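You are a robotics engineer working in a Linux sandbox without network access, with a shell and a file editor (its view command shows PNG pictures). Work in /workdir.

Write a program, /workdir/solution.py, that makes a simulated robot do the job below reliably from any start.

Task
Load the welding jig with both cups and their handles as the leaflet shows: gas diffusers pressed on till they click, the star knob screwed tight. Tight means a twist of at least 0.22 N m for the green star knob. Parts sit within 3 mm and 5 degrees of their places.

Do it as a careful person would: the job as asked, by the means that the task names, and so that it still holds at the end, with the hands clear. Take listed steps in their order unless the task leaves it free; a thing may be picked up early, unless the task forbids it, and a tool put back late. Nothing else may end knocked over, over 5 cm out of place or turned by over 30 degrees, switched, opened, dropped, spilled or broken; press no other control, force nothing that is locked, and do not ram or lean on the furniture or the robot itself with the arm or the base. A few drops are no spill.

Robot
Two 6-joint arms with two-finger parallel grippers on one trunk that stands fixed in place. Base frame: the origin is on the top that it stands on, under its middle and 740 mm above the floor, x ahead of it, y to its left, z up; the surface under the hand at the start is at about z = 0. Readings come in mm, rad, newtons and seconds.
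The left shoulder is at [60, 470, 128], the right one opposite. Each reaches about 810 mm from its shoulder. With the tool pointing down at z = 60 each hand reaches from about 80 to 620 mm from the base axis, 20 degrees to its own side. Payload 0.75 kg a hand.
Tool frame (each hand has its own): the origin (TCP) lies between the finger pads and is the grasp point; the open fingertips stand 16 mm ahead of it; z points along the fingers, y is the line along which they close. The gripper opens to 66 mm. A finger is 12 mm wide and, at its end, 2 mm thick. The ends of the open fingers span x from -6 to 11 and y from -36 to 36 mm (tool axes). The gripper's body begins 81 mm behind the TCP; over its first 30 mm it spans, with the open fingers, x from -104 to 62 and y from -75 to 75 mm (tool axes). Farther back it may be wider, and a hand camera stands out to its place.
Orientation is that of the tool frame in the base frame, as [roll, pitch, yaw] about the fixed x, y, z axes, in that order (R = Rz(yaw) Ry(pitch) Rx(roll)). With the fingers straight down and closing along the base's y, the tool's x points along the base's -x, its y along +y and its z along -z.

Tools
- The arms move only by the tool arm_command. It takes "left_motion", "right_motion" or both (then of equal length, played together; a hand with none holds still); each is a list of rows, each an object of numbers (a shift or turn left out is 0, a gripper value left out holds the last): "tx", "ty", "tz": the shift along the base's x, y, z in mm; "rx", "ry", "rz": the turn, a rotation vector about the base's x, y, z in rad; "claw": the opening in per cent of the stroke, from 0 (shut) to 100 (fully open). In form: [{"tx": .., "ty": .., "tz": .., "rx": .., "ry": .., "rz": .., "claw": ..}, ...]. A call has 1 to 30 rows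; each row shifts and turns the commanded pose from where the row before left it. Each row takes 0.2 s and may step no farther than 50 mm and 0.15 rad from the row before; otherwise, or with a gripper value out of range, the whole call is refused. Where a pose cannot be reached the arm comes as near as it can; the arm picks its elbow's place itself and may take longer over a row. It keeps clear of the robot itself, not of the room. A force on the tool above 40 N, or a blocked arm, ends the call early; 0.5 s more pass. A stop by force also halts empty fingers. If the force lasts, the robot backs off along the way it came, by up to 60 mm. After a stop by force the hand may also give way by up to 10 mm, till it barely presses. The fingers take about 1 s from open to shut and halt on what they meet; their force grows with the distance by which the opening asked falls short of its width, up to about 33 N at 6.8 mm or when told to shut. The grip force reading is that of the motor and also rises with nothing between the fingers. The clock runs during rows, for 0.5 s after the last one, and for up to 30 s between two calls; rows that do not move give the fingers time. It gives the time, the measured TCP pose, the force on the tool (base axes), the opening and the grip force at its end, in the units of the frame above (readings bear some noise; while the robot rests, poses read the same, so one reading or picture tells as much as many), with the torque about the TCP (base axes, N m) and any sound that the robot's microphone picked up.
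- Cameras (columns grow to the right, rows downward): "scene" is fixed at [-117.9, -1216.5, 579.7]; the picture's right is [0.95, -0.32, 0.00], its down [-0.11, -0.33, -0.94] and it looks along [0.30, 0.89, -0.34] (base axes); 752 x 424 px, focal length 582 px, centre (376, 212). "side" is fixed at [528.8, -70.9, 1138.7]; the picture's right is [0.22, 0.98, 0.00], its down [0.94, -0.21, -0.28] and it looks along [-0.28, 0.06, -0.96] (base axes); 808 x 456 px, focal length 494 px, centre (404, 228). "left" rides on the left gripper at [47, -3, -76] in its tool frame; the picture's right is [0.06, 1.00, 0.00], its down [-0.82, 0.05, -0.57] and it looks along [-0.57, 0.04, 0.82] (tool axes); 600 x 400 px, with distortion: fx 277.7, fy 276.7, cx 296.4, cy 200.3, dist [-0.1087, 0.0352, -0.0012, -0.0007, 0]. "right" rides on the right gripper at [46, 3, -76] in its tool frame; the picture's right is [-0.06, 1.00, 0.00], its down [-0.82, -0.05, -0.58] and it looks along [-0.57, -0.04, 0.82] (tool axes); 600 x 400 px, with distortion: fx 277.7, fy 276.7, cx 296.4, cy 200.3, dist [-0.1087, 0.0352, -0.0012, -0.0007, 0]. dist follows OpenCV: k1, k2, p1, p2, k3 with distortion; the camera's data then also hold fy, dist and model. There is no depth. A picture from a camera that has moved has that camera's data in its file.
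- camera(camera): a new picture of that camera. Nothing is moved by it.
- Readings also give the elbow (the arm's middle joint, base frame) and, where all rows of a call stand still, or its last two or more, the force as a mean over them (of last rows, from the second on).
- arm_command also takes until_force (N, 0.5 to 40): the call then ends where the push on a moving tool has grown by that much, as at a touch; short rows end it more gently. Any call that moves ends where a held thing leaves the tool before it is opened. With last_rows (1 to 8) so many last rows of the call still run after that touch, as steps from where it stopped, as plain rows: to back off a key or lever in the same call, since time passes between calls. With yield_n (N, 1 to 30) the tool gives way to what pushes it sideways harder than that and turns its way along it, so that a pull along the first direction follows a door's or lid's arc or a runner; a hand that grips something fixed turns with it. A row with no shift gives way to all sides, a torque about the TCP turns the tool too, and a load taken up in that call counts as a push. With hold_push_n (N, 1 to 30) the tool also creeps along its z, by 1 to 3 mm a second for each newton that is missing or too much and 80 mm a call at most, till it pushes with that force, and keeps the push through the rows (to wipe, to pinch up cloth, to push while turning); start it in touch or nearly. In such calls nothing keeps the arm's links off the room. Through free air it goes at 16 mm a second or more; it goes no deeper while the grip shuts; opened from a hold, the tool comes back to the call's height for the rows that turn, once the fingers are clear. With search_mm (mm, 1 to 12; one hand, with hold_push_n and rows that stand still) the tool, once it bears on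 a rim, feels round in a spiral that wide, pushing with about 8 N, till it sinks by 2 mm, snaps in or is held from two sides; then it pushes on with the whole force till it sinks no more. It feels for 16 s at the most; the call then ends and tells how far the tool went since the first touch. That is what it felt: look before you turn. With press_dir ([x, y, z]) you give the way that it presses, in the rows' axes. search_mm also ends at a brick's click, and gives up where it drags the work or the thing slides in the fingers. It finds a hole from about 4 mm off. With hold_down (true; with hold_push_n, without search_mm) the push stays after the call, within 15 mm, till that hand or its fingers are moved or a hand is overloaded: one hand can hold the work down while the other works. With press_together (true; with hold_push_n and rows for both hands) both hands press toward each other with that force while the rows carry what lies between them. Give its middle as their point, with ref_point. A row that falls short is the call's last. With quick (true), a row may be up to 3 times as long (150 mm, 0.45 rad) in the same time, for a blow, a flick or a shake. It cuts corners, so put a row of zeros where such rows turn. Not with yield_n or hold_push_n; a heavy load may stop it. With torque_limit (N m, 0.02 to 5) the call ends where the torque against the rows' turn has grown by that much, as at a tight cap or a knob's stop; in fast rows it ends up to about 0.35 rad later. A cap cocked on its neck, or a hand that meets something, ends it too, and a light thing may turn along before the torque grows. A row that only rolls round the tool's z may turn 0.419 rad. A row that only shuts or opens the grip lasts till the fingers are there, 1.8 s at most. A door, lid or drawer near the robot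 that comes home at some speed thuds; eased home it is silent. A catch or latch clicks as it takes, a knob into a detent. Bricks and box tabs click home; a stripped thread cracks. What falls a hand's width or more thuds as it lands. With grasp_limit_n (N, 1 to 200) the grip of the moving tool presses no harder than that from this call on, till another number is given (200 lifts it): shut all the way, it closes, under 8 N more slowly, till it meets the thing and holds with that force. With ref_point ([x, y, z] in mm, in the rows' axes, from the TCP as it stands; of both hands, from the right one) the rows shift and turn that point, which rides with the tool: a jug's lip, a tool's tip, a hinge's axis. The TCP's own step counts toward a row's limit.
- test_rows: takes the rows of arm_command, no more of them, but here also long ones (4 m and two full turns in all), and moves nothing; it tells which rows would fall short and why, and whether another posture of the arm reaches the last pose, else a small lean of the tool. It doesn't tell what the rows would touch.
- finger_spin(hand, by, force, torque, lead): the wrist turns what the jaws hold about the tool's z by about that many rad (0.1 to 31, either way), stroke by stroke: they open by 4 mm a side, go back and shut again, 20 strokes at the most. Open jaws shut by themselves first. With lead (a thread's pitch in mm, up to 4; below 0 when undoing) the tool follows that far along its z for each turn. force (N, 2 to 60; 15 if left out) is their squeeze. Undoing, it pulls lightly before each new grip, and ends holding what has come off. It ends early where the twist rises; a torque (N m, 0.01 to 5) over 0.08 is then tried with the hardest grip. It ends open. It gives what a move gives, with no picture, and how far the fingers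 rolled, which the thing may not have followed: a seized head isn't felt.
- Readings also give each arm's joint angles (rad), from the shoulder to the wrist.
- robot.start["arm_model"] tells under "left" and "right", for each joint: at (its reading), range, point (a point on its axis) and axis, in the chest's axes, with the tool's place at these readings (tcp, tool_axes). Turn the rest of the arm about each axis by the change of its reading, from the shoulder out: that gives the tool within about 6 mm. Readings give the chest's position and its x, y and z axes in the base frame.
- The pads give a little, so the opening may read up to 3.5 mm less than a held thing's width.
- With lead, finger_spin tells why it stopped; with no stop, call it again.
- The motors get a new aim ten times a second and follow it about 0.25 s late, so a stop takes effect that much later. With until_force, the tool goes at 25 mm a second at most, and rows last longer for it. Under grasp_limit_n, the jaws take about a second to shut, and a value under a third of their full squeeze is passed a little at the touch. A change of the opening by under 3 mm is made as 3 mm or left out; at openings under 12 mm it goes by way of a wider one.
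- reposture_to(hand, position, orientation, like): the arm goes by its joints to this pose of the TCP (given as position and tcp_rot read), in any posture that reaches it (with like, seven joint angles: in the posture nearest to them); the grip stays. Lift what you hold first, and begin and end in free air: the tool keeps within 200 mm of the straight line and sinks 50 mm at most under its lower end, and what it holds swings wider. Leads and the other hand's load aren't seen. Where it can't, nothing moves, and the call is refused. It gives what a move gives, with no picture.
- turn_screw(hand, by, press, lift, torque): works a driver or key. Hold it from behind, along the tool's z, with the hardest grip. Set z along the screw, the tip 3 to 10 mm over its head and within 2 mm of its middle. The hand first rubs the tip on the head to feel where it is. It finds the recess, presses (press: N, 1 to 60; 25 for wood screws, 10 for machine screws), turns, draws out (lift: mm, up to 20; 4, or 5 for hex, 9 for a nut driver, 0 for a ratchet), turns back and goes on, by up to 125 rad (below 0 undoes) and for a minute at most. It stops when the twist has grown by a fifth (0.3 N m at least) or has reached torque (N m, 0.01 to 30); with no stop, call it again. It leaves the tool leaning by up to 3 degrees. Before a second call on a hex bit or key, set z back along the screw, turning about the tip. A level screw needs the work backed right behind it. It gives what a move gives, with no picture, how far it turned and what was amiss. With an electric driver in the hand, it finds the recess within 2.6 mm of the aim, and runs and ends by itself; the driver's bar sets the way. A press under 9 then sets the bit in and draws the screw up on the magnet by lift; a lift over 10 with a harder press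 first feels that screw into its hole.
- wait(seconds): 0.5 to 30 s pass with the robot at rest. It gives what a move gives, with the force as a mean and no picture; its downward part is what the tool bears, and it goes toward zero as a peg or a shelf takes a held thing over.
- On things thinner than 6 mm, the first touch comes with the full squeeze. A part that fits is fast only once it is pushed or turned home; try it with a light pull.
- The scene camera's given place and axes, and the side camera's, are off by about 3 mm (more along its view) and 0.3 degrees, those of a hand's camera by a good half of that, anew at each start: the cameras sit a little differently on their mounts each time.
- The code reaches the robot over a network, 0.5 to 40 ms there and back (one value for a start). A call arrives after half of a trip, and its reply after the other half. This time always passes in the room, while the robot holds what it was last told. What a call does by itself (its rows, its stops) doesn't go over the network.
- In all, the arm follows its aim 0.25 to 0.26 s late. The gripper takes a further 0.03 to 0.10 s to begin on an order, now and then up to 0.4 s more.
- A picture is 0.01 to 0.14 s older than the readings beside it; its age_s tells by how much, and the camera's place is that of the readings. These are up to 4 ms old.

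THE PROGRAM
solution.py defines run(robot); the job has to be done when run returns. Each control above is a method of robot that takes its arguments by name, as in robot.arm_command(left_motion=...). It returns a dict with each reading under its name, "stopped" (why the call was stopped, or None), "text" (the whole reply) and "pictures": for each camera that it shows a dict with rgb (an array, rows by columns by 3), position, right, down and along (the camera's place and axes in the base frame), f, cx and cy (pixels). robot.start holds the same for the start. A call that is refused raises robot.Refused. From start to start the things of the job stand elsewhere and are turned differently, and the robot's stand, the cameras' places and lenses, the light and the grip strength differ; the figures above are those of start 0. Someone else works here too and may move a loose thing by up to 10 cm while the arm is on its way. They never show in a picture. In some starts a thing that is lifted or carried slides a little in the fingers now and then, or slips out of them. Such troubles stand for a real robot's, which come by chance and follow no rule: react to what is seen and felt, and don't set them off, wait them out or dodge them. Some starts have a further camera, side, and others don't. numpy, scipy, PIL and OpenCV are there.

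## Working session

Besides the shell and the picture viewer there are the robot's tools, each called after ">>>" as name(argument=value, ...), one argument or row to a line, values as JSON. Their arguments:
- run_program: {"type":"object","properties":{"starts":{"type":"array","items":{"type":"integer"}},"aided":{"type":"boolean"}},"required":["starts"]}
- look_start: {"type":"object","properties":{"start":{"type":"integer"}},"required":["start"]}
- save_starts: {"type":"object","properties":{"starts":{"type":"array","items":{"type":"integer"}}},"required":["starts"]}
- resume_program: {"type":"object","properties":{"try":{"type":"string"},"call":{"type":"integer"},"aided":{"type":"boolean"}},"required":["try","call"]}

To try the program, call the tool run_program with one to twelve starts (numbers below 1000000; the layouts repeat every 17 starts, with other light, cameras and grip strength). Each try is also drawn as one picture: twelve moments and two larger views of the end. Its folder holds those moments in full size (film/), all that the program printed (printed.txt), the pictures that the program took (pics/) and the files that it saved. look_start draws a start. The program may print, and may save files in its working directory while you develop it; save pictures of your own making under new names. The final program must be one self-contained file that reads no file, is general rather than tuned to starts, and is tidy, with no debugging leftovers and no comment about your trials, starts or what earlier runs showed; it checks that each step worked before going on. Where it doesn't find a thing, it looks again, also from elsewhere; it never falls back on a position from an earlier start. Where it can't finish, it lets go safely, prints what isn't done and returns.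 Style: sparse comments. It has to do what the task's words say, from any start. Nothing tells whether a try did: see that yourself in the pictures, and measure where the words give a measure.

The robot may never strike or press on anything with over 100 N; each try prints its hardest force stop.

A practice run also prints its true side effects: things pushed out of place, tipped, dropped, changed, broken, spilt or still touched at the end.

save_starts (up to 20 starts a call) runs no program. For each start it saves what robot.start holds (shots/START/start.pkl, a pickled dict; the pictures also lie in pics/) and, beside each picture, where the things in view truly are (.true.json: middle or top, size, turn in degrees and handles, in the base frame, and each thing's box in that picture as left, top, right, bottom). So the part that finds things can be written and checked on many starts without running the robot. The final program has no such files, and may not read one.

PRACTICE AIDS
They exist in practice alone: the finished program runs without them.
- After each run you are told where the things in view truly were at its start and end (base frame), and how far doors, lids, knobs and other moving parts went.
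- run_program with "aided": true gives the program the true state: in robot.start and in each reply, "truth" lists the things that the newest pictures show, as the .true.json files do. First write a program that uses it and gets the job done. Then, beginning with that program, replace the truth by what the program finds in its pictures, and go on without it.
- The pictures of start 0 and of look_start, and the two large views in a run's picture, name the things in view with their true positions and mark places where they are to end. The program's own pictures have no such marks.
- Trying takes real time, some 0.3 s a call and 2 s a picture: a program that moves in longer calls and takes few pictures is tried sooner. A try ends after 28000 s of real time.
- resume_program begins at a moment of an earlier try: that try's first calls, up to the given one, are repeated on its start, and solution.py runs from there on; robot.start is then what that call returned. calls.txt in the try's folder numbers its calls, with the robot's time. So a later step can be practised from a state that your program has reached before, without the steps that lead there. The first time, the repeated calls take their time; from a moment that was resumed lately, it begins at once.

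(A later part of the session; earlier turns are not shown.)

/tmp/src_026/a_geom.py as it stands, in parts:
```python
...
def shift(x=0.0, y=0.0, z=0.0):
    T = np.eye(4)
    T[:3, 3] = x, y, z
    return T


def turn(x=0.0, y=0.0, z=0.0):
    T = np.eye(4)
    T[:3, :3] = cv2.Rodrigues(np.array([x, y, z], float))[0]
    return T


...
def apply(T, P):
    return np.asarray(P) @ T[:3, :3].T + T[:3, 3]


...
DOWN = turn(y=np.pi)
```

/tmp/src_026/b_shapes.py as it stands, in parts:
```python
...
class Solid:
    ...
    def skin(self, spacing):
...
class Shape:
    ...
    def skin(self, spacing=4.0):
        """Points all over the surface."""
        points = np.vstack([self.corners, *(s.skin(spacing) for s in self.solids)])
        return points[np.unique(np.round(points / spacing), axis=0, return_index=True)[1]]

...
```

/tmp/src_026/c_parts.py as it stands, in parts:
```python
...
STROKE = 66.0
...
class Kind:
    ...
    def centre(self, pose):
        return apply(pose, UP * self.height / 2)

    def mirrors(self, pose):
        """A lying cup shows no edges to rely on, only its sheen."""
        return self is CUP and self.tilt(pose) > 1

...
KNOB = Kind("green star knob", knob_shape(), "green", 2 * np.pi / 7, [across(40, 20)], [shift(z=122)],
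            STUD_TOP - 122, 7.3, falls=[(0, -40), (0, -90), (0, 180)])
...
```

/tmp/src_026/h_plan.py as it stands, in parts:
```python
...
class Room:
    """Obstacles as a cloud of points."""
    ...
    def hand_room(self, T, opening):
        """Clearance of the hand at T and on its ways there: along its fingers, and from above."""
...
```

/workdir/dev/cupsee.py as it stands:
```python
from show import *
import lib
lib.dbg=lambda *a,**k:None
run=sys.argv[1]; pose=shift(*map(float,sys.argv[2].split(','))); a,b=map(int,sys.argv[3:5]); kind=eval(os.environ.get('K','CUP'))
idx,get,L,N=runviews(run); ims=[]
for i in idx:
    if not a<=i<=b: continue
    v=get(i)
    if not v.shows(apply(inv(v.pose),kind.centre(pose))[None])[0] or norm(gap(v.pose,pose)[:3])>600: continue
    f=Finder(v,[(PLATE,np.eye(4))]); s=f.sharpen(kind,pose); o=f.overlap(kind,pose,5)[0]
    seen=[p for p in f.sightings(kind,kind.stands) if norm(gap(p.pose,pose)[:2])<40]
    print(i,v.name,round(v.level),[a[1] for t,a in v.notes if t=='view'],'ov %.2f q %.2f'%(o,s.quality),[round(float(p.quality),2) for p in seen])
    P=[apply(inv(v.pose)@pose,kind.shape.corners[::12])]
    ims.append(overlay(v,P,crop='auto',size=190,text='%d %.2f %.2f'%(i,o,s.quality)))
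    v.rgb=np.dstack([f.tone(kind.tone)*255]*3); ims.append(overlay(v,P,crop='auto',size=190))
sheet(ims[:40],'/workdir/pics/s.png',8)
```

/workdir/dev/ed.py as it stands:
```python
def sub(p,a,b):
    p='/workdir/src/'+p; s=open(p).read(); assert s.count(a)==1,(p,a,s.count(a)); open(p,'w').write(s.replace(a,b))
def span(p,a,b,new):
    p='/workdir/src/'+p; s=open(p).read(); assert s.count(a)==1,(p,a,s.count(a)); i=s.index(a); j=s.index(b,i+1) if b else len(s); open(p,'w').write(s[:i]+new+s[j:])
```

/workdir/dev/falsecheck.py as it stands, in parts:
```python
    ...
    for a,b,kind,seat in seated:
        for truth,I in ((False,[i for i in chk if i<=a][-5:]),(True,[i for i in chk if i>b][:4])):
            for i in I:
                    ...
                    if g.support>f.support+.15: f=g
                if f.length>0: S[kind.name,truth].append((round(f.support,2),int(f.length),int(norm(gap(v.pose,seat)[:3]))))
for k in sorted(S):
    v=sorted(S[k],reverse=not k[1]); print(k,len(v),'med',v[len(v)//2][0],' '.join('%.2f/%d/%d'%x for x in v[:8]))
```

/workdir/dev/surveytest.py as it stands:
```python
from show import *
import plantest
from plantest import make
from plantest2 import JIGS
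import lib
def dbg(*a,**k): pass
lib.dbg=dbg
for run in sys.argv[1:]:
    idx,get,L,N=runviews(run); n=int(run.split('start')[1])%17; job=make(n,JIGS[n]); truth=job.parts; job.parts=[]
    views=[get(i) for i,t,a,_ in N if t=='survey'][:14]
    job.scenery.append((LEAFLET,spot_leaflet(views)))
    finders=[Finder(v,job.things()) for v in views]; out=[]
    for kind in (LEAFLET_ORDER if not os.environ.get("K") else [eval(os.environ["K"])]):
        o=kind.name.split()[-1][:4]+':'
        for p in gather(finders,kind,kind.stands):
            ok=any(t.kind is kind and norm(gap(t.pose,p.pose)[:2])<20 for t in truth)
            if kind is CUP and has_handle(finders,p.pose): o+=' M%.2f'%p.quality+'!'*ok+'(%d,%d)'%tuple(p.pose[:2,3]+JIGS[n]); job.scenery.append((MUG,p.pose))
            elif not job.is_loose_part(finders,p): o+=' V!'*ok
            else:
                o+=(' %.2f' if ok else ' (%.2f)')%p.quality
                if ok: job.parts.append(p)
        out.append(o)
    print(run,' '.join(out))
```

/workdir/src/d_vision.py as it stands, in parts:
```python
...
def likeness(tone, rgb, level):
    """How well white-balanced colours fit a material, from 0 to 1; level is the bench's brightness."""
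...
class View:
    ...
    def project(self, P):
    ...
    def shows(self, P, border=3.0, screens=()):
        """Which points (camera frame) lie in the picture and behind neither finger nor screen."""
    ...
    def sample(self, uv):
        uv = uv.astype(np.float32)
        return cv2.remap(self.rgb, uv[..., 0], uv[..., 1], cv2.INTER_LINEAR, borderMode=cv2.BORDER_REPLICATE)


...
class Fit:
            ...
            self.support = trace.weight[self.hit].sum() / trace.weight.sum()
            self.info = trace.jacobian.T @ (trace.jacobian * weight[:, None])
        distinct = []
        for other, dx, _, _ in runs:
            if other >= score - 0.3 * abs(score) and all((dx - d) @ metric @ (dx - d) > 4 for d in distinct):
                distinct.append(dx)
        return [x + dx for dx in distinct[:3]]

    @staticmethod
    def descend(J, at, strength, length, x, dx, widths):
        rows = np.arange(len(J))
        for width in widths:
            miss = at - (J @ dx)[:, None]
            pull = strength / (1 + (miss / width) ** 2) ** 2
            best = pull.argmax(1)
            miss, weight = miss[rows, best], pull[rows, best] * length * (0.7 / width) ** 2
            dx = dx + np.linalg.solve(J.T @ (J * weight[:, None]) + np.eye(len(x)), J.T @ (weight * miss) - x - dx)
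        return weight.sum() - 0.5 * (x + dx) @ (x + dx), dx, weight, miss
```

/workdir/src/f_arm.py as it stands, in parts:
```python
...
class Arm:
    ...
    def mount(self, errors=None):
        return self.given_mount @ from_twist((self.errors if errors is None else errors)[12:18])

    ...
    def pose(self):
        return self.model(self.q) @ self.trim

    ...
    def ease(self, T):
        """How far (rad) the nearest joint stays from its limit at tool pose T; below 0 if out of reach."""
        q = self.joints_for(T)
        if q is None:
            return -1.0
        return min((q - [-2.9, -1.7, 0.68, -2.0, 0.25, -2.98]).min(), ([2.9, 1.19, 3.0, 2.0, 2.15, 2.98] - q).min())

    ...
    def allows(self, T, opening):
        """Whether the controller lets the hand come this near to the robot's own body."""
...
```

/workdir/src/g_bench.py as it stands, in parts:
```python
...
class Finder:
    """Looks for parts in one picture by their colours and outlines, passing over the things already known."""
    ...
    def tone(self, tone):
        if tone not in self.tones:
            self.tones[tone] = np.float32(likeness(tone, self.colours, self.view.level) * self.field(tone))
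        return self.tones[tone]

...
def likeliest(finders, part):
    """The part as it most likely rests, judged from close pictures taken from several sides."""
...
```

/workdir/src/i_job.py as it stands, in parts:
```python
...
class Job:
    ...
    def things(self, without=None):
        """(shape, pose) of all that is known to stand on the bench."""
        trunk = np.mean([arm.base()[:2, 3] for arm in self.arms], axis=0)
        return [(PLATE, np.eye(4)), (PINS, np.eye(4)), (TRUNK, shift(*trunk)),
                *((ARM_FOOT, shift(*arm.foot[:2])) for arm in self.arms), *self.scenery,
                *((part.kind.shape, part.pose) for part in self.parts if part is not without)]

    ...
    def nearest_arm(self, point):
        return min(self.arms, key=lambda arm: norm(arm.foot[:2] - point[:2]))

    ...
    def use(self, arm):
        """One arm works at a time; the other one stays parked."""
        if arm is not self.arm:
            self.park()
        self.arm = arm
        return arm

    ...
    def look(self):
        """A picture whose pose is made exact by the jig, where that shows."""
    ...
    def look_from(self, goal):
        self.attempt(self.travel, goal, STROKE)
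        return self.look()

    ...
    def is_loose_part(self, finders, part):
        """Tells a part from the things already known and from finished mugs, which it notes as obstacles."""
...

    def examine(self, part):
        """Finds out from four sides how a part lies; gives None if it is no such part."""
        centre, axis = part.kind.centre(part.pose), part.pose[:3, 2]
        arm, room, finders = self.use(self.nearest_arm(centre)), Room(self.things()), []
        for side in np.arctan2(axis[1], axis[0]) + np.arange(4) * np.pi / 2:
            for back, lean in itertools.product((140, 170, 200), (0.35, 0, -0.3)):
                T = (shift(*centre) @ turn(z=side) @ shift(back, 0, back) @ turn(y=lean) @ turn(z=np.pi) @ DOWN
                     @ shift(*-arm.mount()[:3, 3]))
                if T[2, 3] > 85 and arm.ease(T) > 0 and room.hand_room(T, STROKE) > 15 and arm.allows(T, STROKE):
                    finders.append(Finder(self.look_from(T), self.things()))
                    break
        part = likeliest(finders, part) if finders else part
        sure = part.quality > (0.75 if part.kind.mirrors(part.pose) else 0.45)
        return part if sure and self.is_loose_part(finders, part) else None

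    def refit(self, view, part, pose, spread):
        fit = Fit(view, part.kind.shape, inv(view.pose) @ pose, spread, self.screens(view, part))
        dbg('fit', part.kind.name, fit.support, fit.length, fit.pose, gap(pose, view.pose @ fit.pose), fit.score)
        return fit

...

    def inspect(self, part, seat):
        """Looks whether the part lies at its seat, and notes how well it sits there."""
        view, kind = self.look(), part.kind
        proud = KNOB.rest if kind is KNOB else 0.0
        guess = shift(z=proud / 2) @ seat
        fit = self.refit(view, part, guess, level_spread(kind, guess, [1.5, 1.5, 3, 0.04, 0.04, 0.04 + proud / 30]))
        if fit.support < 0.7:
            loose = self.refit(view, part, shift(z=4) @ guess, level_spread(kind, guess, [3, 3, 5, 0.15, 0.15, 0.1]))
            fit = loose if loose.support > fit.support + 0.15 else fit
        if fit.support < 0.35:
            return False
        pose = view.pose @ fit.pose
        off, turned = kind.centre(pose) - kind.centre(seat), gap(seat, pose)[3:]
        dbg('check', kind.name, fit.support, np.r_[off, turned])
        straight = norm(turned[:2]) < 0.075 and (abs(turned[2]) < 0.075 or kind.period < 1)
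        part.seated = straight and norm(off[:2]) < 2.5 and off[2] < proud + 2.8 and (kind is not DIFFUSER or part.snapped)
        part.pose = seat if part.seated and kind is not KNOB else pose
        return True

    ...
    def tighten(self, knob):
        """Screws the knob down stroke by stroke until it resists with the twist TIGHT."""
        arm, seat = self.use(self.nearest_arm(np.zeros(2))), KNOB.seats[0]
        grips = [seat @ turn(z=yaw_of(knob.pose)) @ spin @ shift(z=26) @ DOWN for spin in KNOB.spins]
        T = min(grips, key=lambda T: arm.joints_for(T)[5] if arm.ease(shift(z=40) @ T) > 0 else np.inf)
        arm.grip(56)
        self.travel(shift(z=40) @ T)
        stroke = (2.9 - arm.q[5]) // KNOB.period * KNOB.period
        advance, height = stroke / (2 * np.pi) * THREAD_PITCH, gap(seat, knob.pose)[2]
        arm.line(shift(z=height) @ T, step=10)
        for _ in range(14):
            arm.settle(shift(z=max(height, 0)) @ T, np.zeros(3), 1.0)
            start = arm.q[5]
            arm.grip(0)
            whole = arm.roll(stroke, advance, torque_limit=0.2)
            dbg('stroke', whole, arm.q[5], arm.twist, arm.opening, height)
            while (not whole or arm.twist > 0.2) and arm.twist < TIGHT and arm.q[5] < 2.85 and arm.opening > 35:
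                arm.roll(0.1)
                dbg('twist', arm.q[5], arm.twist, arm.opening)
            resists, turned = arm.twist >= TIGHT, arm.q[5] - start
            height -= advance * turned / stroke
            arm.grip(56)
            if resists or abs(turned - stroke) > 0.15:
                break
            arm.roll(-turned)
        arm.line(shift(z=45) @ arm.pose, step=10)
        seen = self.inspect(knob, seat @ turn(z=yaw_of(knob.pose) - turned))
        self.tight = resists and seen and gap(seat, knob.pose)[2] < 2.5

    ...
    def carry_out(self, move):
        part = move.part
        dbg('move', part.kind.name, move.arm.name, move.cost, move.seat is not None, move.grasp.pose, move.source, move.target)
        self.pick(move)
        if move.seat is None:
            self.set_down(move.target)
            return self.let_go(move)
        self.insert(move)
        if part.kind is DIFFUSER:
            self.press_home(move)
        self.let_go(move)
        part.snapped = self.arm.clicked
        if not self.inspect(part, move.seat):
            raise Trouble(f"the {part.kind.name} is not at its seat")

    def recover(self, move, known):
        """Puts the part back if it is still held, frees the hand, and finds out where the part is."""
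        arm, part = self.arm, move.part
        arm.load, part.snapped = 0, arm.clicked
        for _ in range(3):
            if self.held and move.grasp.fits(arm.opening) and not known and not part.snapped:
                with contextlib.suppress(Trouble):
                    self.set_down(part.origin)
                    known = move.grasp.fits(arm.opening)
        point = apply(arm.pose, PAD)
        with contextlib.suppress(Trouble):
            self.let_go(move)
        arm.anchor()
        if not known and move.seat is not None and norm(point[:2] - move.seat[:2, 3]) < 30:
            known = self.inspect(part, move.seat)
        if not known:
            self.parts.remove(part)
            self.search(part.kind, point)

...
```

```bash
cd /workdir/dev; export OMP_NUM_THREADS=1; python3 - <<'E'
from ed import *
sub('d_vision.py','''    @staticmethod
    def descend(''','''    def share_of(self, tone):
        """How much of the fitted shape's face shows this tone."""
        P = apply(self.pose, self.shape.skin(2.5))
        uv = self.view.project(P[self.view.shows(P, screens=self.screens)])
        return likeness(tone, self.view.sample(uv[None]), self.view.level).mean() if len(uv) else 0.0

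    @staticmethod
    def descend(''')
E
sed -i 's/S\[kind.name,truth\].append((round(f.support,2),int(f.length),int(norm(gap(v.pose,seat)\[:3\]))))/S[kind.name,truth].append((round(float(f.share_of(kind.tone)),2)*(f.support>.35),f.support,int(f.length),int(norm(gap(v.pose,seat)[:3]))))/; s/%.2f\/%d\/%d/%.2f\/%.2f\/%d\/%d/; s/if i>b\]\[:4\]/if i>=b][:4]/; s/v\[:8\]/v[:6]/' falsecheck.py; python3 falsecheck.py 026_start44 026_start46 026_start47 026_start48 021_start36 021_start39
```

```text
('blue handle block', False) 31 med 0.0 0.00/0.79/19/550 0.00/0.55/72/565 0.00/0.33/58/575 0.00/0.31/164/366 0.00/0.18/279/181 0.00/0.17/281/181
('blue handle block', True) 29 med 0.81 0.43/0.91/146/292 0.69/0.78/245/196 0.69/0.93/252/199 0.70/0.81/237/197 0.70/0.82/233/199 0.71/0.85/249/201
('brass collar', False) 23 med 0.0 0.35/0.70/38/195 0.02/0.59/30/181 0.02/0.48/159/181 0.02/0.43/158/179 0.01/0.46/164/183 0.00/0.91/23/179
('brass collar', True) 6 med 0.66 0.58/0.73/169/166 0.61/0.88/179/166 0.62/0.85/165/169 0.66/0.81/184/164 0.71/0.81/168/165 0.75/0.89/188/164
('copper nest', False) 49 med 0.0 0.00/0.27/85/639 0.00/0.25/75/740 0.00/0.22/79/699 0.00/0.21/92/560 0.00/0.17/103/503 0.00/0.13/81/648
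('copper nest', True) 31 med 0.75 0.07/1.00/48/224 0.39/0.51/89/234 0.49/0.83/174/286 0.54/0.87/101/508 0.55/0.78/97/525 0.61/0.85/44/350
('cup handle', False) 33 med 0.05 1.00/0.58/58/285 0.48/0.48/176/254 0.30/0.80/156/146 0.19/0.71/107/156 0.17/0.82/223/162 0.13/0.62/166/160
('cup handle', True) 25 med 0.98 0.88/1.00/45/219 0.90/1.00/28/247 0.94/0.86/227/179 0.94/1.00/26/281 0.95/0.84/202/181 0.96/0.85/187/191
('gas diffuser', False) 31 med 0.0 0.37/0.35/139/189 0.18/0.38/264/183 0.00/0.34/14/450 0.00/0.31/268/183 0.00/0.29/166/177 0.00/0.28/211/201
('gas diffuser', True) 37 med 0.69 0.54/0.70/292/201 0.58/0.92/220/189 0.59/0.80/259/202 0.60/0.86/221/189 0.61/0.84/217/214 0.62/0.71/65/223
('green star knob', False) 24 med 0.0 0.00/0.47/65/169 0.00/0.39/338/174 0.00/0.34/346/171 0.00/0.31/313/169 0.00/0.27/551/155 0.00/0.25/156/187
('green star knob', True) 9 med 0.91 0.86/0.95/540/152 0.87/0.99/526/153 0.89/0.96/455/180 0.89/0.97/535/151 0.91/0.96/521/154 0.91/0.96/442/185
('grey clamp bar', False) 28 med 0.0 0.61/0.37/724/160 0.00/0.34/487/203 0.00/0.34/307/190 0.00/0.28/661/180 0.00/0.28/406/192 0.00/0.27/500/131
('grey clamp bar', True) 20 med 0.9 0.84/0.79/654/175 0.85/0.90/256/208 0.86/0.85/263/205 0.86/0.94/544/176 0.87/0.84/505/181 0.87/0.90/664/174
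('red pressure disc', False) 43 med 0.0 0.01/0.88/84/166 0.01/0.57/423/143 0.01/0.55/445/143 0.00/0.95/339/142 0.00/0.83/131/235 0.00/0.79/285/166
('red pressure disc', True) 35 med 0.84 0.70/0.93/58/204 0.71/1.00/67/191 0.74/0.78/110/208 0.75/0.90/107/210 0.75/0.92/111/207 0.76/0.94/58/208
('steel cup', False) 24 med 0.0 0.31/0.48/102/276 0.00/0.35/156/156 0.00/0.34/164/192 0.00/0.32/176/191 0.00/0.32/108/193 0.00/0.31/94/189
('steel cup', True) 39 med 0.83 0.45/0.79/311/200 0.62/1.00/107/267 0.69/0.93/108/267 0.71/1.00/84/263 0.73/0.91/137/271 0.73/1.00/119/267
```

```bash
cd /workdir/dev; export OMP_NUM_THREADS=1; python3 - <<'E'
from ed import *
span('i_job.py','    def examine(self, part):','    def refit(','''    def close_views(self, centre, first=0.0):
        """Yields pictures of a place from four sides, as far as the arm gets there."""
        arm, room = self.use(self.nearest_arm(centre)), Room(self.things())
        for side in first + np.arange(4) * np.pi / 2:
            for back, lean in itertools.product((140, 170, 200), (0.35, 0, -0.3)):
                T = (shift(*centre) @ turn(z=side) @ shift(back, 0, back) @ turn(y=lean) @ turn(z=np.pi) @ DOWN
                     @ shift(*-arm.mount()[:3, 3]))
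                if T[2, 3] > 85 and arm.ease(T) > 0 and room.hand_room(T, STROKE) > 15 and arm.allows(T, STROKE):
                    yield self.look_from(T)
                    break

    def examine(self, part):
        """Finds out how a part lies; gives None if it is no such part."""
        views = self.close_views(part.kind.centre(part.pose), np.arctan2(part.pose[1, 2], part.pose[0, 2]))
        finders = [Finder(view, self.things()) for view in views]
        part = likeliest(finders, part) if finders else part
        sure = part.quality > (0.75 if part.kind.mirrors(part.pose) else 0.45)
        return part if sure and self.is_loose_part(finders, part) else None

''')
sub('i_job.py','''    def inspect(self, part, seat):
        """Looks whether the part lies at its seat, and notes how well it sits there."""
        view, kind = self.look(), part.kind
        proud = KNOB.rest if kind is KNOB else 0.0
''','''    def inspect(self, view, part, seat):
        """Tells whether the part shows at its seat, and notes how well it sits there."""
        kind, proud = part.kind, KNOB.rest * (part.kind is KNOB)
''')
sub('i_job.py','''        if fit.support < 0.35:
            return False
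''','''        dbg('share', kind.name, fit.support, float(fit.share_of(kind.tone)), fit.length)
        if fit.support < 0.45 or fit.support * fit.share_of(kind.tone) < 0.27 or fit.length < 70:
            return False
''')
sub('i_job.py','seen = self.inspect(knob, seat','seen = self.inspect(self.look(), knob, seat')
sub('i_job.py','if not self.inspect(part, move.seat):','if not self.inspect(self.look(), part, move.seat):')
sub('i_job.py','''            known = self.inspect(part, move.seat)
''','''            views = itertools.chain([self.look()], self.close_views(part.kind.centre(move.seat)))
            known = any(self.inspect(view, part, move.seat) for view in views)
''')
E
sed -i 's/\[:14\]/[:int(os.environ.get("NV",24))]/' surveytest.py
NV=14 python3 surveytest.py 026_start4{4,5,6,7,8,9};  python3 cupsee.py 026_start45 -60,-373 0 90; ./build.sh
```

```text
026_start44 nest: 1.26 0.90 bloc: 1.79 0.99 diff: 1.78 1.13 (0.45) cup: 1.31 1.18 M1.01(672,266) M0.81(672,458) M0.68(708,357) hand: 1.22 0.80 (0.32) (0.31) disc: 1.44 1.41 bar: 1.31 coll: 1.76 knob: 1.27
026_start45 nest: 1.78 1.00 bloc: 1.56 1.27 diff: 1.80 0.81 cup: 1.37 M0.83(618,461) M0.83(620,272) M0.63(657,361) M0.34(699,-294) hand: 0.90 0.82 (0.35) disc: 1.81 1.67 bar: 1.37 coll: 1.97 knob: 1.10
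026_start46 nest: 1.70 1.06 bloc: 1.29 1.18 diff: 1.20 1.19 (0.36) cup: M1.03(618,321) 0.97 M0.96(619,509) M0.70(655,409) hand: 0.98 0.82 (0.38) (0.35) (0.30) disc: 1.33 0.89 bar: 1.61 (0.40) coll: 1.56 knob: 1.42
026_start47 nest: 1.63 1.63 bloc: 1.51 0.72 diff: 1.18 0.79 cup: 1.65 1.21 M0.81(672,217) M0.72(671,409) M0.68(709,309) hand: 1.06 0.83 (0.35) (0.34) (0.31) disc: 1.48 1.07 bar: 1.37 (0.33) coll: 1.46 knob: 1.44
026_start48 nest: 1.18 0.93 bloc: 1.17 diff: 1.06 0.81 (0.55) cup: 1.40 1.40 M0.87(568,421) M0.75(568,610) M0.72(607,510) M0.45(669,-262) M0.40(687,-571) hand: 1.02 0.95 (0.37) disc: 1.59 1.27 bar: 1.85 coll: 1.57 (0.48) knob: 1.98
026_start49 nest: 1.22 1.05 bloc: 1.26 1.15 diff: 1.50 0.90 cup: 1.58 0.85 M0.85(624,467) M0.79(663,557) M0.71(625,660) M0.30(704,288) hand: 1.09 0.95 disc: 1.98 1.30 bar: 1.80 (0.47) coll: 1.70 knob: 1.63
23 right 114 [array([1.01, 1.  , 1.01], dtype=float32)] ov 0.00 q 0.00 []
73 right 114 [array([1.01, 1.  , 1.01], dtype=float32)] ov 0.74 q 0.69 []
85 right 114 [array([1.01, 1.  , 1.01], dtype=float32)] ov 0.65 q 0.63 [0.1]
```

```bash
cd /workdir/dev; export OMP_NUM_THREADS=1; sed -i 's/^idx,get,L,N=runviews(run); ims=\[\]/idx,get,L,N=runviews(run); ims=[]\nfrom plantest import make\nfrom plantest2 import JIGS\nn=int(run.split("start")[1])%17; job=make(n,JIGS[n]); job.parts=[]/; s/f=Finder(v,\[(PLATE,np.eye(4))\])/job.arms[v.name=="right"].rough_base=v.base; f=Finder(v,job.things())/' cupsee.py; sed -i "s/crop='auto',size=190/z=.6/g; s/,8)$/,4)/" cupsee.py; python3 cupsee.py 026_start45 -60,-373 60 440
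```

```text
73 right 114 [array([1.01, 1.  , 1.01], dtype=float32)] ov 0.85 q 0.79 [0.79]
85 right 114 [array([1.01, 1.  , 1.01], dtype=float32)] ov 0.00 q 0.00 []
208 right 114 [array([1.01, 1.  , 1.01], dtype=float32)] ov 0.00 q 0.00 []
221 right 114 [array([1.01, 1.  , 1.01], dtype=float32)] ov 0.76 q 0.75 [0.75]
371 right 114 [array([1.01, 1.  , 1.01], dtype=float32)] ov 0.86 q 0.83 [0.83]
383 right 114 [array([1.01, 1.  , 1.01], dtype=float32)] ov 0.00 q 0.00 []
423 right 114 [array([1.01, 1.  , 1.01], dtype=float32)] ov 0.88 q 0.82 [0.81]
425 right 114 [array([1.01, 1.  , 1.01], dtype=float32)] ov 0.82 q 0.82 [0.82]
431 right 114 [array([1.01, 1.  , 1.01], dtype=float32)] ov 0.00 q 0.00 []
433 right 114 [array([1.01, 1.  , 1.01], dtype=float32)] ov 0.73 q 0.00 [0.17]
435 right 114 [array([1.01, 1.  , 1.01], dtype=float32)] ov 0.00 q 0.00 []
```

View /workdir/pics/s.png

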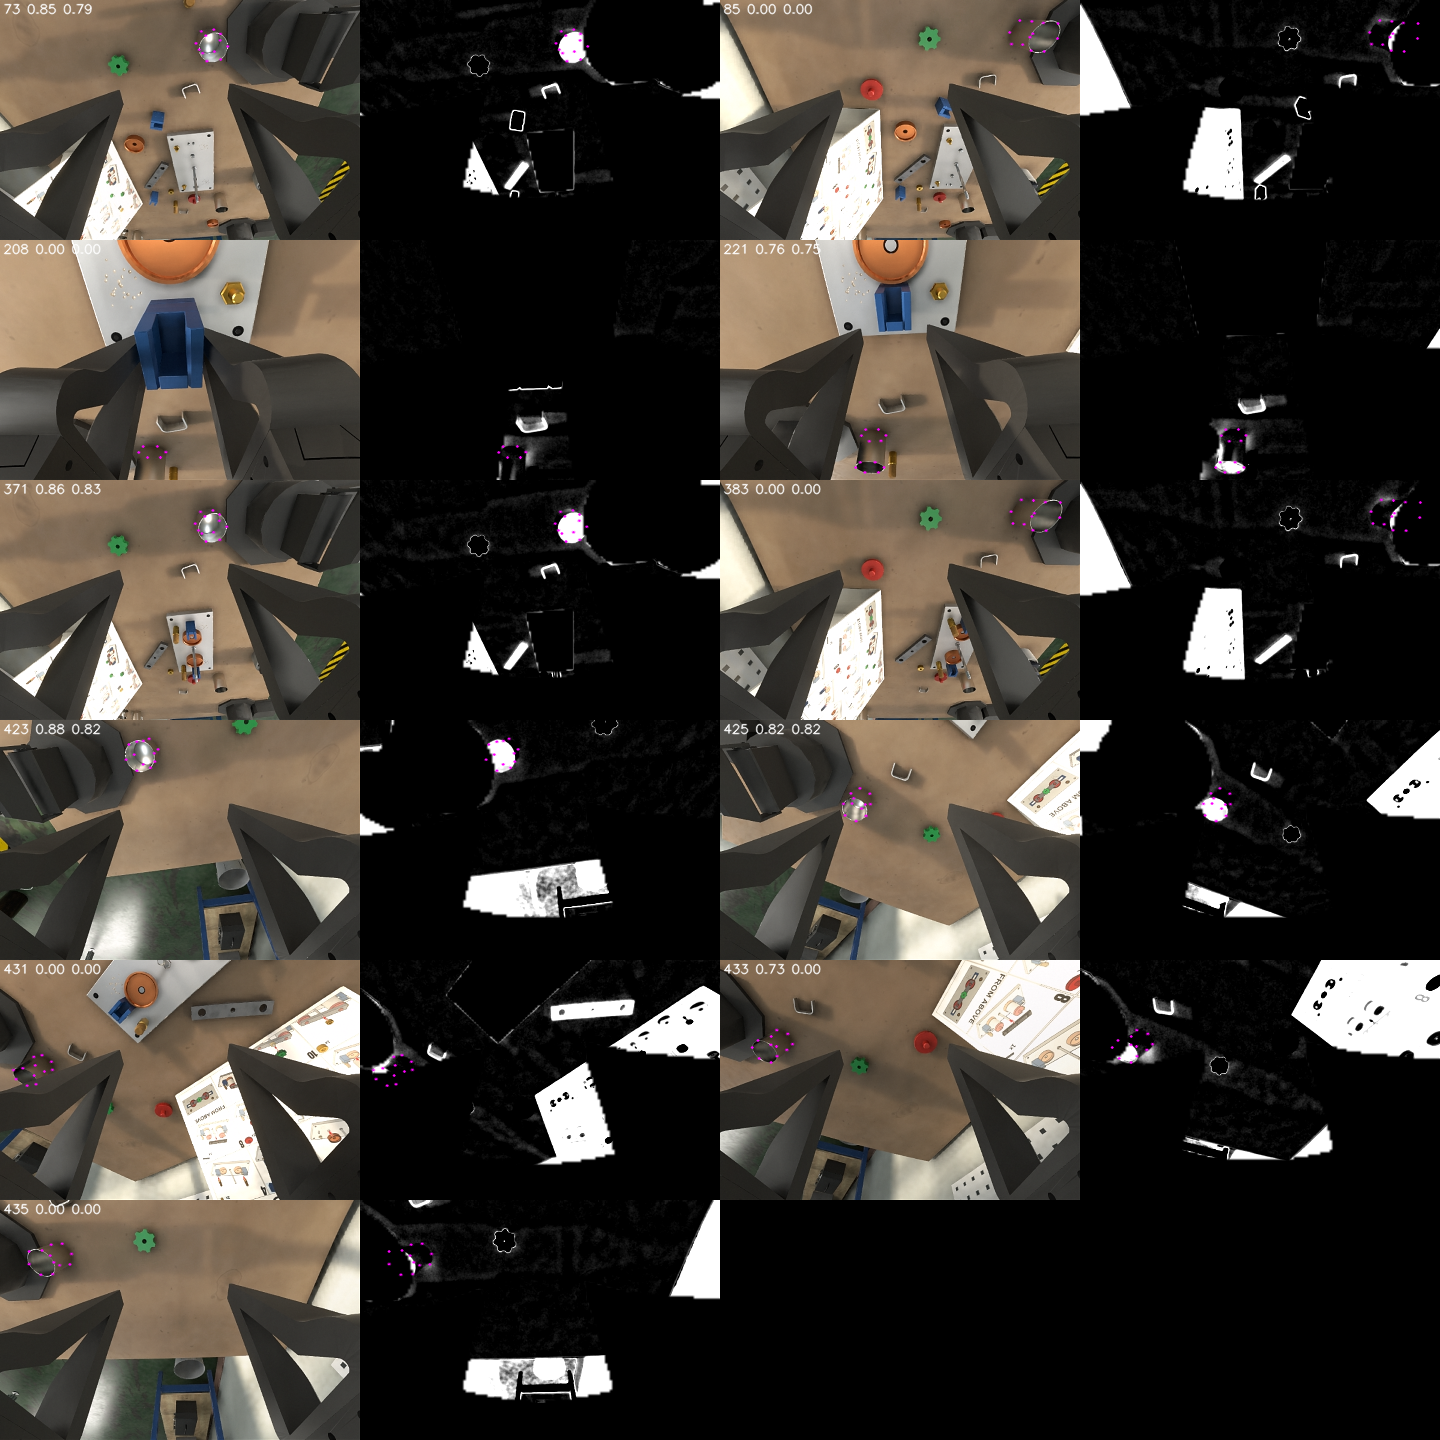

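>>> run_program(
  starts=[45,49,47,41,42,43,50,51],
)

```text
start 45: the program ran to its end; ended at 822 s after 633 calls; force stops 0; side effects: none; picture: runs/027_start45/film.png
truly, at the start (base frame, mm): copper nest middle [197.0, 379.0, 9.0], turned 58.0 degrees; blue handle block middle [430.0, 62.0, 23.0], turned -119.0 degrees; small steel cup middle [170.0, 121.0, 31.0], turned 62.0 degrees; small cup handle middle [329.0, 223.0, 6.0], turned 77.0 degrees; red pressure disc middle [274.0, 111.0, 16.0], turned -40.0 degrees; copper nest middle [425.0, -223.0, 9.0], turned 99.0 degrees; blue handle block middle [337.0, -307.0, 23.0], turned -19.0 degrees; small steel cup middle [200.0, -473.0, 31.0], turned 53.0 degrees; small cup handle middle [246.0, -372.0, 6.0], turned -76.0 degrees; red pressure disc middle [507.0, -344.0, 16.0], turned 0.0 degrees; grey clamp bar middle [399.0, -56.0, 6.0], turned -125.0 degrees; brass collar middle [360.0, 50.0, 6.0], turned -32.0 degrees; gas diffuser middle [355.0, 140.0, 27.0], turned 48.0 degrees; gas diffuser middle [233.0, -548.0, 27.0], turned -122.0 degrees; green star knob middle [391.0, -455.0, 12.0], turned -178.0 degrees; leaflet middle [591.0, -78.0, 133.0], turned -91.0 degrees
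truly, at the end (base frame, mm): copper nest middle [260.0, -40.0, 25.0], turned 147.0 degrees; blue handle block middle [260.0, 6.0, 39.0], turned 90.0 degrees; small steel cup middle [260.0, -39.0, 57.0], turned 47.0 degrees; small cup handle middle [260.0, -1.0, 60.0], turned 90.0 degrees; red pressure disc middle [260.0, -40.0, 98.0], turned -55.0 degrees; copper nest middle [260.0, -160.0, 25.0], turned -7.0 degrees; blue handle block middle [260.0, -205.0, 39.0], turned -90.0 degrees; small steel cup middle [260.0, -159.0, 57.0], turned 143.0 degrees; small cup handle middle [260.0, -197.0, 60.0], turned -92.0 degrees; red pressure disc middle [260.0, -160.0, 98.0], turned 150.0 degrees; grey clamp bar middle [260.0, -100.0, 104.0], turned -90.0 degrees; brass collar middle [260.0, -100.0, 116.0], turned 28.0 degrees; gas diffuser middle [303.0, 0.0, 48.0], turned -71.0 degrees; gas diffuser middle [303.0, -200.0, 48.0], turned -107.0 degrees; green star knob middle [260.0, -100.0, 134.0], turned -154.0 degrees; espresso mug middle [615.0, 473.0, 31.0], turned 110.0 degrees
the blue handle block does not lie where it did
All parts are seated.
The star knob is tight.

start 49: the program ran to its end; ended at 864 s after 594 calls; force stops 0; side effects: none; picture: runs/027_start49/film.png
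truly, at the start (base frame, mm): copper nest middle [533.0, 388.0, 9.0], turned -44.0 degrees; blue handle block middle [330.0, 323.0, 23.0], turned -122.0 degrees; small steel cup middle [212.0, 574.0, 31.0], turned 117.0 degrees; small cup handle middle [390.0, 317.0, 6.0], turned 65.0 degrees; red pressure disc middle [79.0, 277.0, 16.0], turned 167.0 degrees; copper nest middle [108.0, -257.0, 9.0], turned -106.0 degrees; blue handle block middle [217.0, -278.0, 23.0], turned -169.0 degrees; small steel cup middle [95.0, -127.0, 31.0], turned 80.0 degrees; small cup handle middle [354.0, -179.0, 6.0], turned -106.0 degrees; red pressure disc middle [520.0, -307.0, 16.0], turned 133.0 degrees; grey clamp bar middle [364.0, -64.0, 6.0], turned -97.0 degrees; brass collar middle [365.0, 78.0, 6.0], turned -38.0 degrees; gas diffuser middle [171.0, 361.0, 27.0], turned 109.0 degrees; gas diffuser middle [173.0, -57.0, 27.0], turned -46.0 degrees; green star knob middle [491.0, -210.0, 12.0], turned 12.0 degrees; leaflet middle [574.0, 75.0, 133.0], turned -90.0 degrees
truly, at the end (base frame, mm): copper nest middle [260.0, 160.0, 25.0], turned -120.0 degrees; blue handle block middle [260.0, 205.0, 39.0], turned 90.0 degrees; small steel cup middle [260.0, 160.0, 57.0], turned -3.0 degrees; small cup handle middle [260.0, 198.0, 60.0], turned 93.0 degrees; red pressure disc middle [261.0, 160.0, 98.0], turned -179.0 degrees; copper nest middle [260.0, 40.0, 25.0], turned 134.0 degrees; blue handle block middle [260.0, -6.0, 39.0], turned -90.0 degrees; small steel cup middle [260.0, 40.0, 57.0], turned 81.0 degrees; small cup handle middle [260.0, 2.0, 60.0], turned -89.0 degrees; red pressure disc middle [261.0, 40.0, 98.0], turned -167.0 degrees; grey clamp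 bar middle [260.0, 99.0, 104.0], turned -90.0 degrees; brass collar middle [260.0, 99.0, 116.0], turned -8.0 degrees; gas diffuser middle [303.0, 200.0, 48.0], turned 169.0 degrees; gas diffuser middle [303.0, 0.0, 48.0], turned -91.0 degrees; green star knob middle [260.0, 100.0, 134.0], turned -7.0 degrees; espresso mug middle [623.0, 457.0, 31.0], turned -75.0 degrees
the copper nest does not lie where it did
All parts are seated.
The star knob is tight.

start 47: the program ran to its end; ended at 878 s after 636 calls; force stops 1, the hardest at 40 N; side effects: none; picture: runs/027_start47/film.png
truly, at the start (base frame, mm): copper nest middle [367.0, 250.0, 9.0], turned -49.0 degrees; blue handle block middle [520.0, 169.0, 23.0], turned 179.0 degrees; small steel cup middle [321.0, 93.0, 31.0], turned -24.0 degrees; small cup handle middle [330.0, 173.0, 6.0], turned 72.0 degrees; red pressure disc middle [202.0, 133.0, 16.0], turned -75.0 degrees; copper nest middle [423.0, -198.0, 9.0], turned -75.0 degrees; blue handle block middle [225.0, -524.0, 23.0], turned 86.0 degrees; small steel cup middle [427.0, -326.0, 31.0], turned 175.0 degrees; small cup handle middle [405.0, -411.0, 6.0], turned -91.0 degrees; red pressure disc middle [390.0, -517.0, 16.0], turned -14.0 degrees; grey clamp bar middle [489.0, 48.0, 6.0], turned -91.0 degrees; brass collar middle [436.0, 36.0, 6.0], turned 40.0 degrees; gas diffuser middle [116.0, 257.0, 27.0], turned 80.0 degrees; gas diffuser middle [209.0, -609.0, 27.0], turned -45.0 degrees; green star knob middle [508.0, -410.0, 12.0], turned 51.0 degrees; leaflet middle [650.0, -245.0, 133.0], turned -90.0 degrees
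truly, at the end (base frame, mm): copper nest middle [310.0, -90.0, 25.0], turned 72.0 degrees; blue handle block middle [310.0, -44.0, 39.0], turned 90.0 degrees; small steel cup middle [310.0, -209.0, 57.0], turned 8.0 degrees; small cup handle middle [310.0, -51.0, 60.0], turned 91.0 degrees; red pressure disc middle [310.0, -209.0, 98.0], turned -105.0 degrees; copper nest middle [310.0, -210.0, 25.0], turned -148.0 degrees; blue handle block middle [310.0, -255.0, 39.0], turned -89.0 degrees; small steel cup middle [310.0, -90.0, 57.0], turned 73.0 degrees; small cup handle middle [310.0, -248.0, 60.0], turned -92.0 degrees; red pressure disc middle [310.0, -90.0, 98.0], turned 61.0 degrees; grey clamp bar middle [310.0, -150.0, 104.0], turned -90.0 degrees; brass collar middle [310.0, -150.0, 116.0], turned 40.0 degrees; gas diffuser middle [353.0, -50.0, 48.0], turned -130.0 degrees; gas diffuser middle [353.0, -250.0, 48.0], turned -15.0 degrees; green star knob middle [310.0, -150.0, 134.0], turned -58.0 degrees
the blue handle block has slid in the fingers
the right arm stopped: stopped in row 5 (right hand): the force on the tool passed its limit at 40 N (the readings are from after the stop); the commanded pose is now the measured one
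All parts are seated.
The star knob is tight.

start 41: the program ran to its end; ended at 580 s after 484 calls; force stops 0; side effects: none; picture: runs/027_start41/film.png
truly, at the start (base frame, mm): copper nest middle [285.0, 424.0, 9.0], turned 45.0 degrees; blue handle block middle [366.0, 147.0, 23.0], turned -55.0 degrees; small steel cup middle [358.0, 292.0, 31.0], turned -64.0 degrees; small cup handle middle [481.0, 157.0, 6.0], turned 82.0 degrees; red pressure disc middle [560.0, 240.0, 16.0], turned -5.0 degrees; copper nest middle [321.0, -286.0, 9.0], turned -161.0 degrees; blue handle block middle [572.0, -389.0, 23.0], turned 161.0 degrees; small steel cup middle [197.0, -447.0, 31.0], turned 96.0 degrees; small cup handle middle [423.0, -316.0, 6.0], turned -92.0 degrees; red pressure disc middle [170.0, -308.0, 16.0], turned 11.0 degrees; grey clamp bar middle [480.0, -21.0, 6.0], turned -81.0 degrees; brass collar middle [293.0, 231.0, 6.0], turned -27.0 degrees; gas diffuser middle [115.0, 2.0, 27.0], turned -15.0 degrees; gas diffuser middle [131.0, -192.0, 27.0], turned -82.0 degrees; green star knob middle [558.0, -445.0, 12.0], turned -2.0 degrees; leaflet middle [649.0, -47.0, 133.0], turned -85.0 degrees
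truly, at the end (base frame, mm): copper nest middle [310.0, 10.0, 25.0], turned 105.0 degrees; blue handle block middle [310.0, 56.0, 39.0], turned 90.0 degrees; small steel cup middle [310.0, 9.0, 57.0], turned -153.0 degrees; small cup handle middle [309.0, -149.0, 60.0], turned -90.0 degrees; red pressure disc middle [560.0, 240.0, 16.0], turned -5.0 degrees; copper nest middle [310.0, -110.0, 25.0], turned 124.0 degrees; blue handle block middle [310.0, -156.0, 39.0], turned -90.0 degrees; small steel cup middle [310.0, -110.0, 57.0], turned 171.0 degrees; small cup handle middle [310.0, 49.0, 60.0], turned 90.0 degrees; red pressure disc middle [170.0, -308.0, 16.0], turned 11.0 degrees; grey clamp bar middle [480.0, -21.0, 6.0], turned -81.0 degrees; brass collar middle [293.0, 231.0, 6.0], turned -27.0 degrees; gas diffuser middle [353.0, 50.0, 48.0], turned 60.0 degrees; gas diffuser middle [353.0, -150.0, 48.0], turned -172.0 degrees; green star knob middle [558.0, -445.0, 12.0], turned -2.0 degrees
Stopped: found no way to take the cup handle to its seat
Not seated: 1 x cup handle, 2 x red pressure disc, 1 x grey clamp bar, 1 x brass collar, 1 x green star knob
The star knob is not tight.

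start 42: the program ran to its end; ended at 900 s after 592 calls; force stops 0; side effects: none; picture: runs/027_start42/film.png
truly, at the start (base frame, mm): copper nest middle [127.0, 217.0, 9.0], turned 57.0 degrees; blue handle block middle [361.0, 267.0, 23.0], turned -60.0 degrees; small steel cup middle [562.0, 345.0, 31.0], turned -37.0 degrees; small cup handle middle [423.0, 293.0, 6.0], turned 91.0 degrees; red pressure disc middle [346.0, 516.0, 16.0], turned 34.0 degrees; copper nest middle [150.0, -289.0, 9.0], turned 86.0 degrees; blue handle block middle [445.0, -44.0, 23.0], turned 178.0 degrees; small steel cup middle [168.0, -59.0, 31.0], turned 85.0 degrees; small cup handle middle [414.0, -131.0, 6.0], turned -72.0 degrees; red pressure disc middle [317.0, -403.0, 16.0], turned -40.0 degrees; grey clamp bar middle [447.0, 94.0, 6.0], turned -74.0 degrees; brass collar middle [477.0, 232.0, 6.0], turned -142.0 degrees; gas diffuser middle [386.0, 393.0, 27.0], turned -11.0 degrees; gas diffuser middle [503.0, -283.0, 27.0], turned 129.0 degrees; green star knob middle [315.0, -153.0, 12.0], turned -22.0 degrees; leaflet middle [626.0, 28.0, 133.0], turned -95.0 degrees
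truly, at the end (base frame, mm): copper nest middle [310.0, 110.0, 25.0], turned 173.0 degrees; blue handle block middle [310.0, 155.0, 39.0], turned 90.0 degrees; small steel cup middle [310.0, 110.0, 57.0], turned -112.0 degrees; small cup handle middle [310.0, -49.0, 60.0], turned -92.0 degrees; red pressure disc middle [310.0, 110.0, 98.0], turned -26.0 degrees; copper nest middle [310.0, -10.0, 25.0], turned -33.0 degrees; blue handle block middle [310.0, -55.0, 39.0], turned -90.0 degrees; small steel cup middle [311.0, -10.0, 57.0], turned 131.0 degrees; small cup handle middle [310.0, 149.0, 60.0], turned 92.0 degrees; red pressure disc middle [311.0, -9.0, 98.0], turned 5.0 degrees; grey clamp bar middle [310.0, 51.0, 104.0], turned -90.0 degrees; brass collar middle [310.0, 50.0, 116.0], turned -111.0 degrees; gas diffuser middle [353.0, 150.0, 48.0], turned 18.0 degrees; gas diffuser middle [353.0, -50.0, 48.0], turned 99.0 degrees; green star knob middle [310.0, 50.0, 134.0], turned -113.0 degrees
the right arm stopped: stopped in row 4 (right hand): the held thing left the tool; the commanded pose is now the measured one
the left arm stopped: out of reach
All parts are seated.
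The star knob is tight.

start 43: the program ran to its end; ended at 826 s after 543 calls; force stops 1, the hardest at 40 N; side effects: none; picture: runs/027_start43/film.png
truly, at the start (base frame, mm): copper nest middle [383.0, 147.0, 9.0], turned -51.0 degrees; blue handle block middle [501.0, 64.0, 23.0], turned -153.0 degrees; small steel cup middle [552.0, 236.0, 31.0], turned -158.0 degrees; small cup handle middle [306.0, 257.0, 6.0], turned 90.0 degrees; red pressure disc middle [495.0, 353.0, 16.0], turned -107.0 degrees; copper nest middle [546.0, -316.0, 9.0], turned -23.0 degrees; blue handle block middle [186.0, -261.0, 23.0], turned 114.0 degrees; small steel cup middle [342.0, -552.0, 31.0], turned 167.0 degrees; small cup handle middle [349.0, -316.0, 6.0], turned -110.0 degrees; red pressure disc middle [258.0, -465.0, 16.0], turned -40.0 degrees; grey clamp bar middle [455.0, -78.0, 6.0], turned 101.0 degrees; brass collar middle [303.0, 308.0, 6.0], turned 36.0 degrees; gas diffuser middle [334.0, 434.0, 27.0], turned -72.0 degrees; gas diffuser middle [347.0, -263.0, 27.0], turned -105.0 degrees; green star knob middle [564.0, -407.0, 12.0], turned -45.0 degrees; leaflet middle [653.0, -33.0, 133.0], turned -93.0 degrees
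truly, at the end (base frame, mm): copper nest middle [310.0, 10.0, 25.0], turned 56.0 degrees; blue handle block middle [310.0, 55.0, 39.0], turned 89.0 degrees; small steel cup middle [310.0, 11.0, 57.0], turned 125.0 degrees; small cup handle middle [310.0, 49.0, 60.0], turned 91.0 degrees; red pressure disc middle [310.0, 10.0, 98.0], turned -152.0 degrees; copper nest middle [310.0, -110.0, 25.0], turned 61.0 degrees; blue handle block middle [310.0, -155.0, 39.0], turned -90.0 degrees; small steel cup middle [310.0, -110.0, 57.0], turned -84.0 degrees; small cup handle middle [310.0, -148.0, 60.0], turned -91.0 degrees; red pressure disc middle [310.0, -110.0, 98.0], turned 21.0 degrees; grey clamp bar middle [310.0, -50.0, 104.0], turned 90.0 degrees; brass collar middle [310.0, -49.0, 116.0], turned -23.0 degrees; gas diffuser middle [353.0, 50.0, 48.0], turned -57.0 degrees; gas diffuser middle [353.0, -150.0, 48.0], turned -150.0 degrees; green star knob middle [310.0, -50.0, 134.0], turned 41.0 degrees
the copper nest does not lie where it did
the right arm stopped: stopped in row 5 (right hand): the held thing left the tool; the commanded pose is now the measured one
the right arm stopped: stopped in row 4 (right hand): the force on the tool passed its limit at 40 N (the readings are from after the stop); the commanded pose is now the measured one
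All parts are seated.
The star knob is tight.

start 50: the program ran to its end; ended at 805 s after 584 calls; force stops 0; side effects: none; picture: runs/027_start50/film.png
truly, at the start (base frame, mm): copper nest middle [234.0, 257.0, 9.0], turned 7.0 degrees; blue handle block middle [18.0, 206.0, 23.0], turned -138.0 degrees; small steel cup middle [137.0, 250.0, 31.0], turned -88.0 degrees; small cup handle middle [311.0, 251.0, 6.0], turned 104.0 degrees; red pressure disc middle [271.0, 454.0, 16.0], turned 75.0 degrees; copper nest middle [153.0, -139.0, 9.0], turned -58.0 degrees; blue handle block middle [355.0, -353.0, 23.0], turned -113.0 degrees; small steel cup middle [29.0, -248.0, 31.0], turned 173.0 degrees; small cup handle middle [308.0, -188.0, 6.0], turned -136.0 degrees; red pressure disc middle [490.0, -365.0, 16.0], turned -106.0 degrees; grey clamp bar middle [341.0, 71.0, 6.0], turned 135.0 degrees; brass collar middle [367.0, 206.0, 6.0], turned -176.0 degrees; gas diffuser middle [190.0, 386.0, 27.0], turned -26.0 degrees; gas diffuser middle [373.0, -101.0, 27.0], turned 48.0 degrees; green star knob middle [321.0, -56.0, 12.0], turned -11.0 degrees; leaflet middle [550.0, -67.0, 133.0], turned -81.0 degrees
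truly, at the end (base frame, mm): copper nest middle [210.0, 110.0, 25.0], turned 98.0 degrees; blue handle block middle [210.0, 156.0, 39.0], turned 90.0 degrees; small steel cup middle [210.0, 109.0, 57.0], turned -103.0 degrees; small cup handle middle [210.0, 148.0, 60.0], turned 93.0 degrees; red pressure disc middle [210.0, 109.0, 98.0], turned 15.0 degrees; copper nest middle [210.0, -10.0, 25.0], turned -178.0 degrees; blue handle block middle [210.0, -55.0, 39.0], turned -90.0 degrees; small steel cup middle [211.0, -10.0, 57.0], turned 173.0 degrees; small cup handle middle [209.0, -49.0, 60.0], turned -91.0 degrees; red pressure disc middle [211.0, -10.0, 98.0], turned -47.0 degrees; grey clamp bar middle [211.0, 49.0, 104.0], turned 91.0 degrees; brass collar middle [210.0, 50.0, 116.0], turned 153.0 degrees; gas diffuser middle [253.0, 150.0, 48.0], turned 19.0 degrees; gas diffuser middle [253.0, -50.0, 48.0], turned -27.0 degrees; green star knob middle [210.0, 50.0, 134.0], turned -55.0 degrees; espresso mug middle [573.0, 407.0, 31.0], turned -75.0 degrees
All parts are seated.
The star knob is tight.

start 51: the program ran to its end; ended at 864 s after 585 calls; force stops 2, the hardest at 40 N; side effects: none; picture: runs/027_start51/film.png
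truly, at the start (base frame, mm): copper nest middle [162.0, 162.0, 9.0], turned 32.0 degrees; blue handle block middle [462.0, 143.0, 23.0], turned 159.0 degrees; small steel cup middle [285.0, 236.0, 31.0], turned 16.0 degrees; small cup handle middle [392.0, 301.0, 6.0], turned 47.0 degrees; red pressure disc middle [478.0, 313.0, 16.0], turned -73.0 degrees; copper nest middle [361.0, -269.0, 9.0], turned 174.0 degrees; blue handle block middle [357.0, -357.0, 23.0], turned -50.0 degrees; small steel cup middle [288.0, -368.0, 31.0], turned 104.0 degrees; small cup handle middle [462.0, -286.0, 6.0], turned -111.0 degrees; red pressure disc middle [497.0, -354.0, 16.0], turned 99.0 degrees; grey clamp bar middle [447.0, 11.0, 6.0], turned -135.0 degrees; brass collar middle [265.0, 147.0, 6.0], turned -109.0 degrees; gas diffuser middle [215.0, 385.0, 27.0], turned -49.0 degrees; gas diffuser middle [169.0, -290.0, 27.0], turned -10.0 degrees; green star knob middle [439.0, -176.0, 12.0], turned 177.0 degrees; leaflet middle [653.0, -69.0, 133.0], turned -88.0 degrees
truly, at the end (base frame, mm): copper nest middle [310.0, 10.0, 25.0], turned 135.0 degrees; blue handle block middle [310.0, 55.0, 39.0], turned 90.0 degrees; small steel cup middle [310.0, 10.0, 57.0], turned -29.0 degrees; small cup handle middle [310.0, -148.0, 60.0], turned -90.0 degrees; red pressure disc middle [310.0, 10.0, 98.0], turned -118.0 degrees; copper nest middle [310.0, -110.0, 25.0], turned 99.0 degrees; blue handle block middle [310.0, -155.0, 39.0], turned -90.0 degrees; small steel cup middle [310.0, -110.0, 57.0], turned 165.0 degrees; small cup handle middle [310.0, 48.0, 60.0], turned 93.0 degrees; red pressure disc middle [310.0, -110.0, 98.0], turned 144.0 degrees; grey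 clamp bar middle [309.0, -50.0, 104.0], turned -90.0 degrees; brass collar middle [310.0, -50.0, 116.0], turned -108.0 degrees; gas diffuser middle [353.0, 50.0, 48.0], turned -19.0 degrees; gas diffuser middle [353.0, -150.0, 48.0], turned -86.0 degrees; green star knob middle [310.0, -50.0, 134.0], turned 97.0 degrees
the copper nest does not lie where it did
the right arm stopped: stopped in row 8 (right hand): the force on the tool passed its limit at 40 N (the readings are from after the stop); the commanded pose is now the measured one
the right arm stopped: stopped in row 8 (right hand): the force on the tool passed its limit at 40 N (the readings are from after the stop); the commanded pose is now the measured one
All parts are seated.
The star knob is tight.
```

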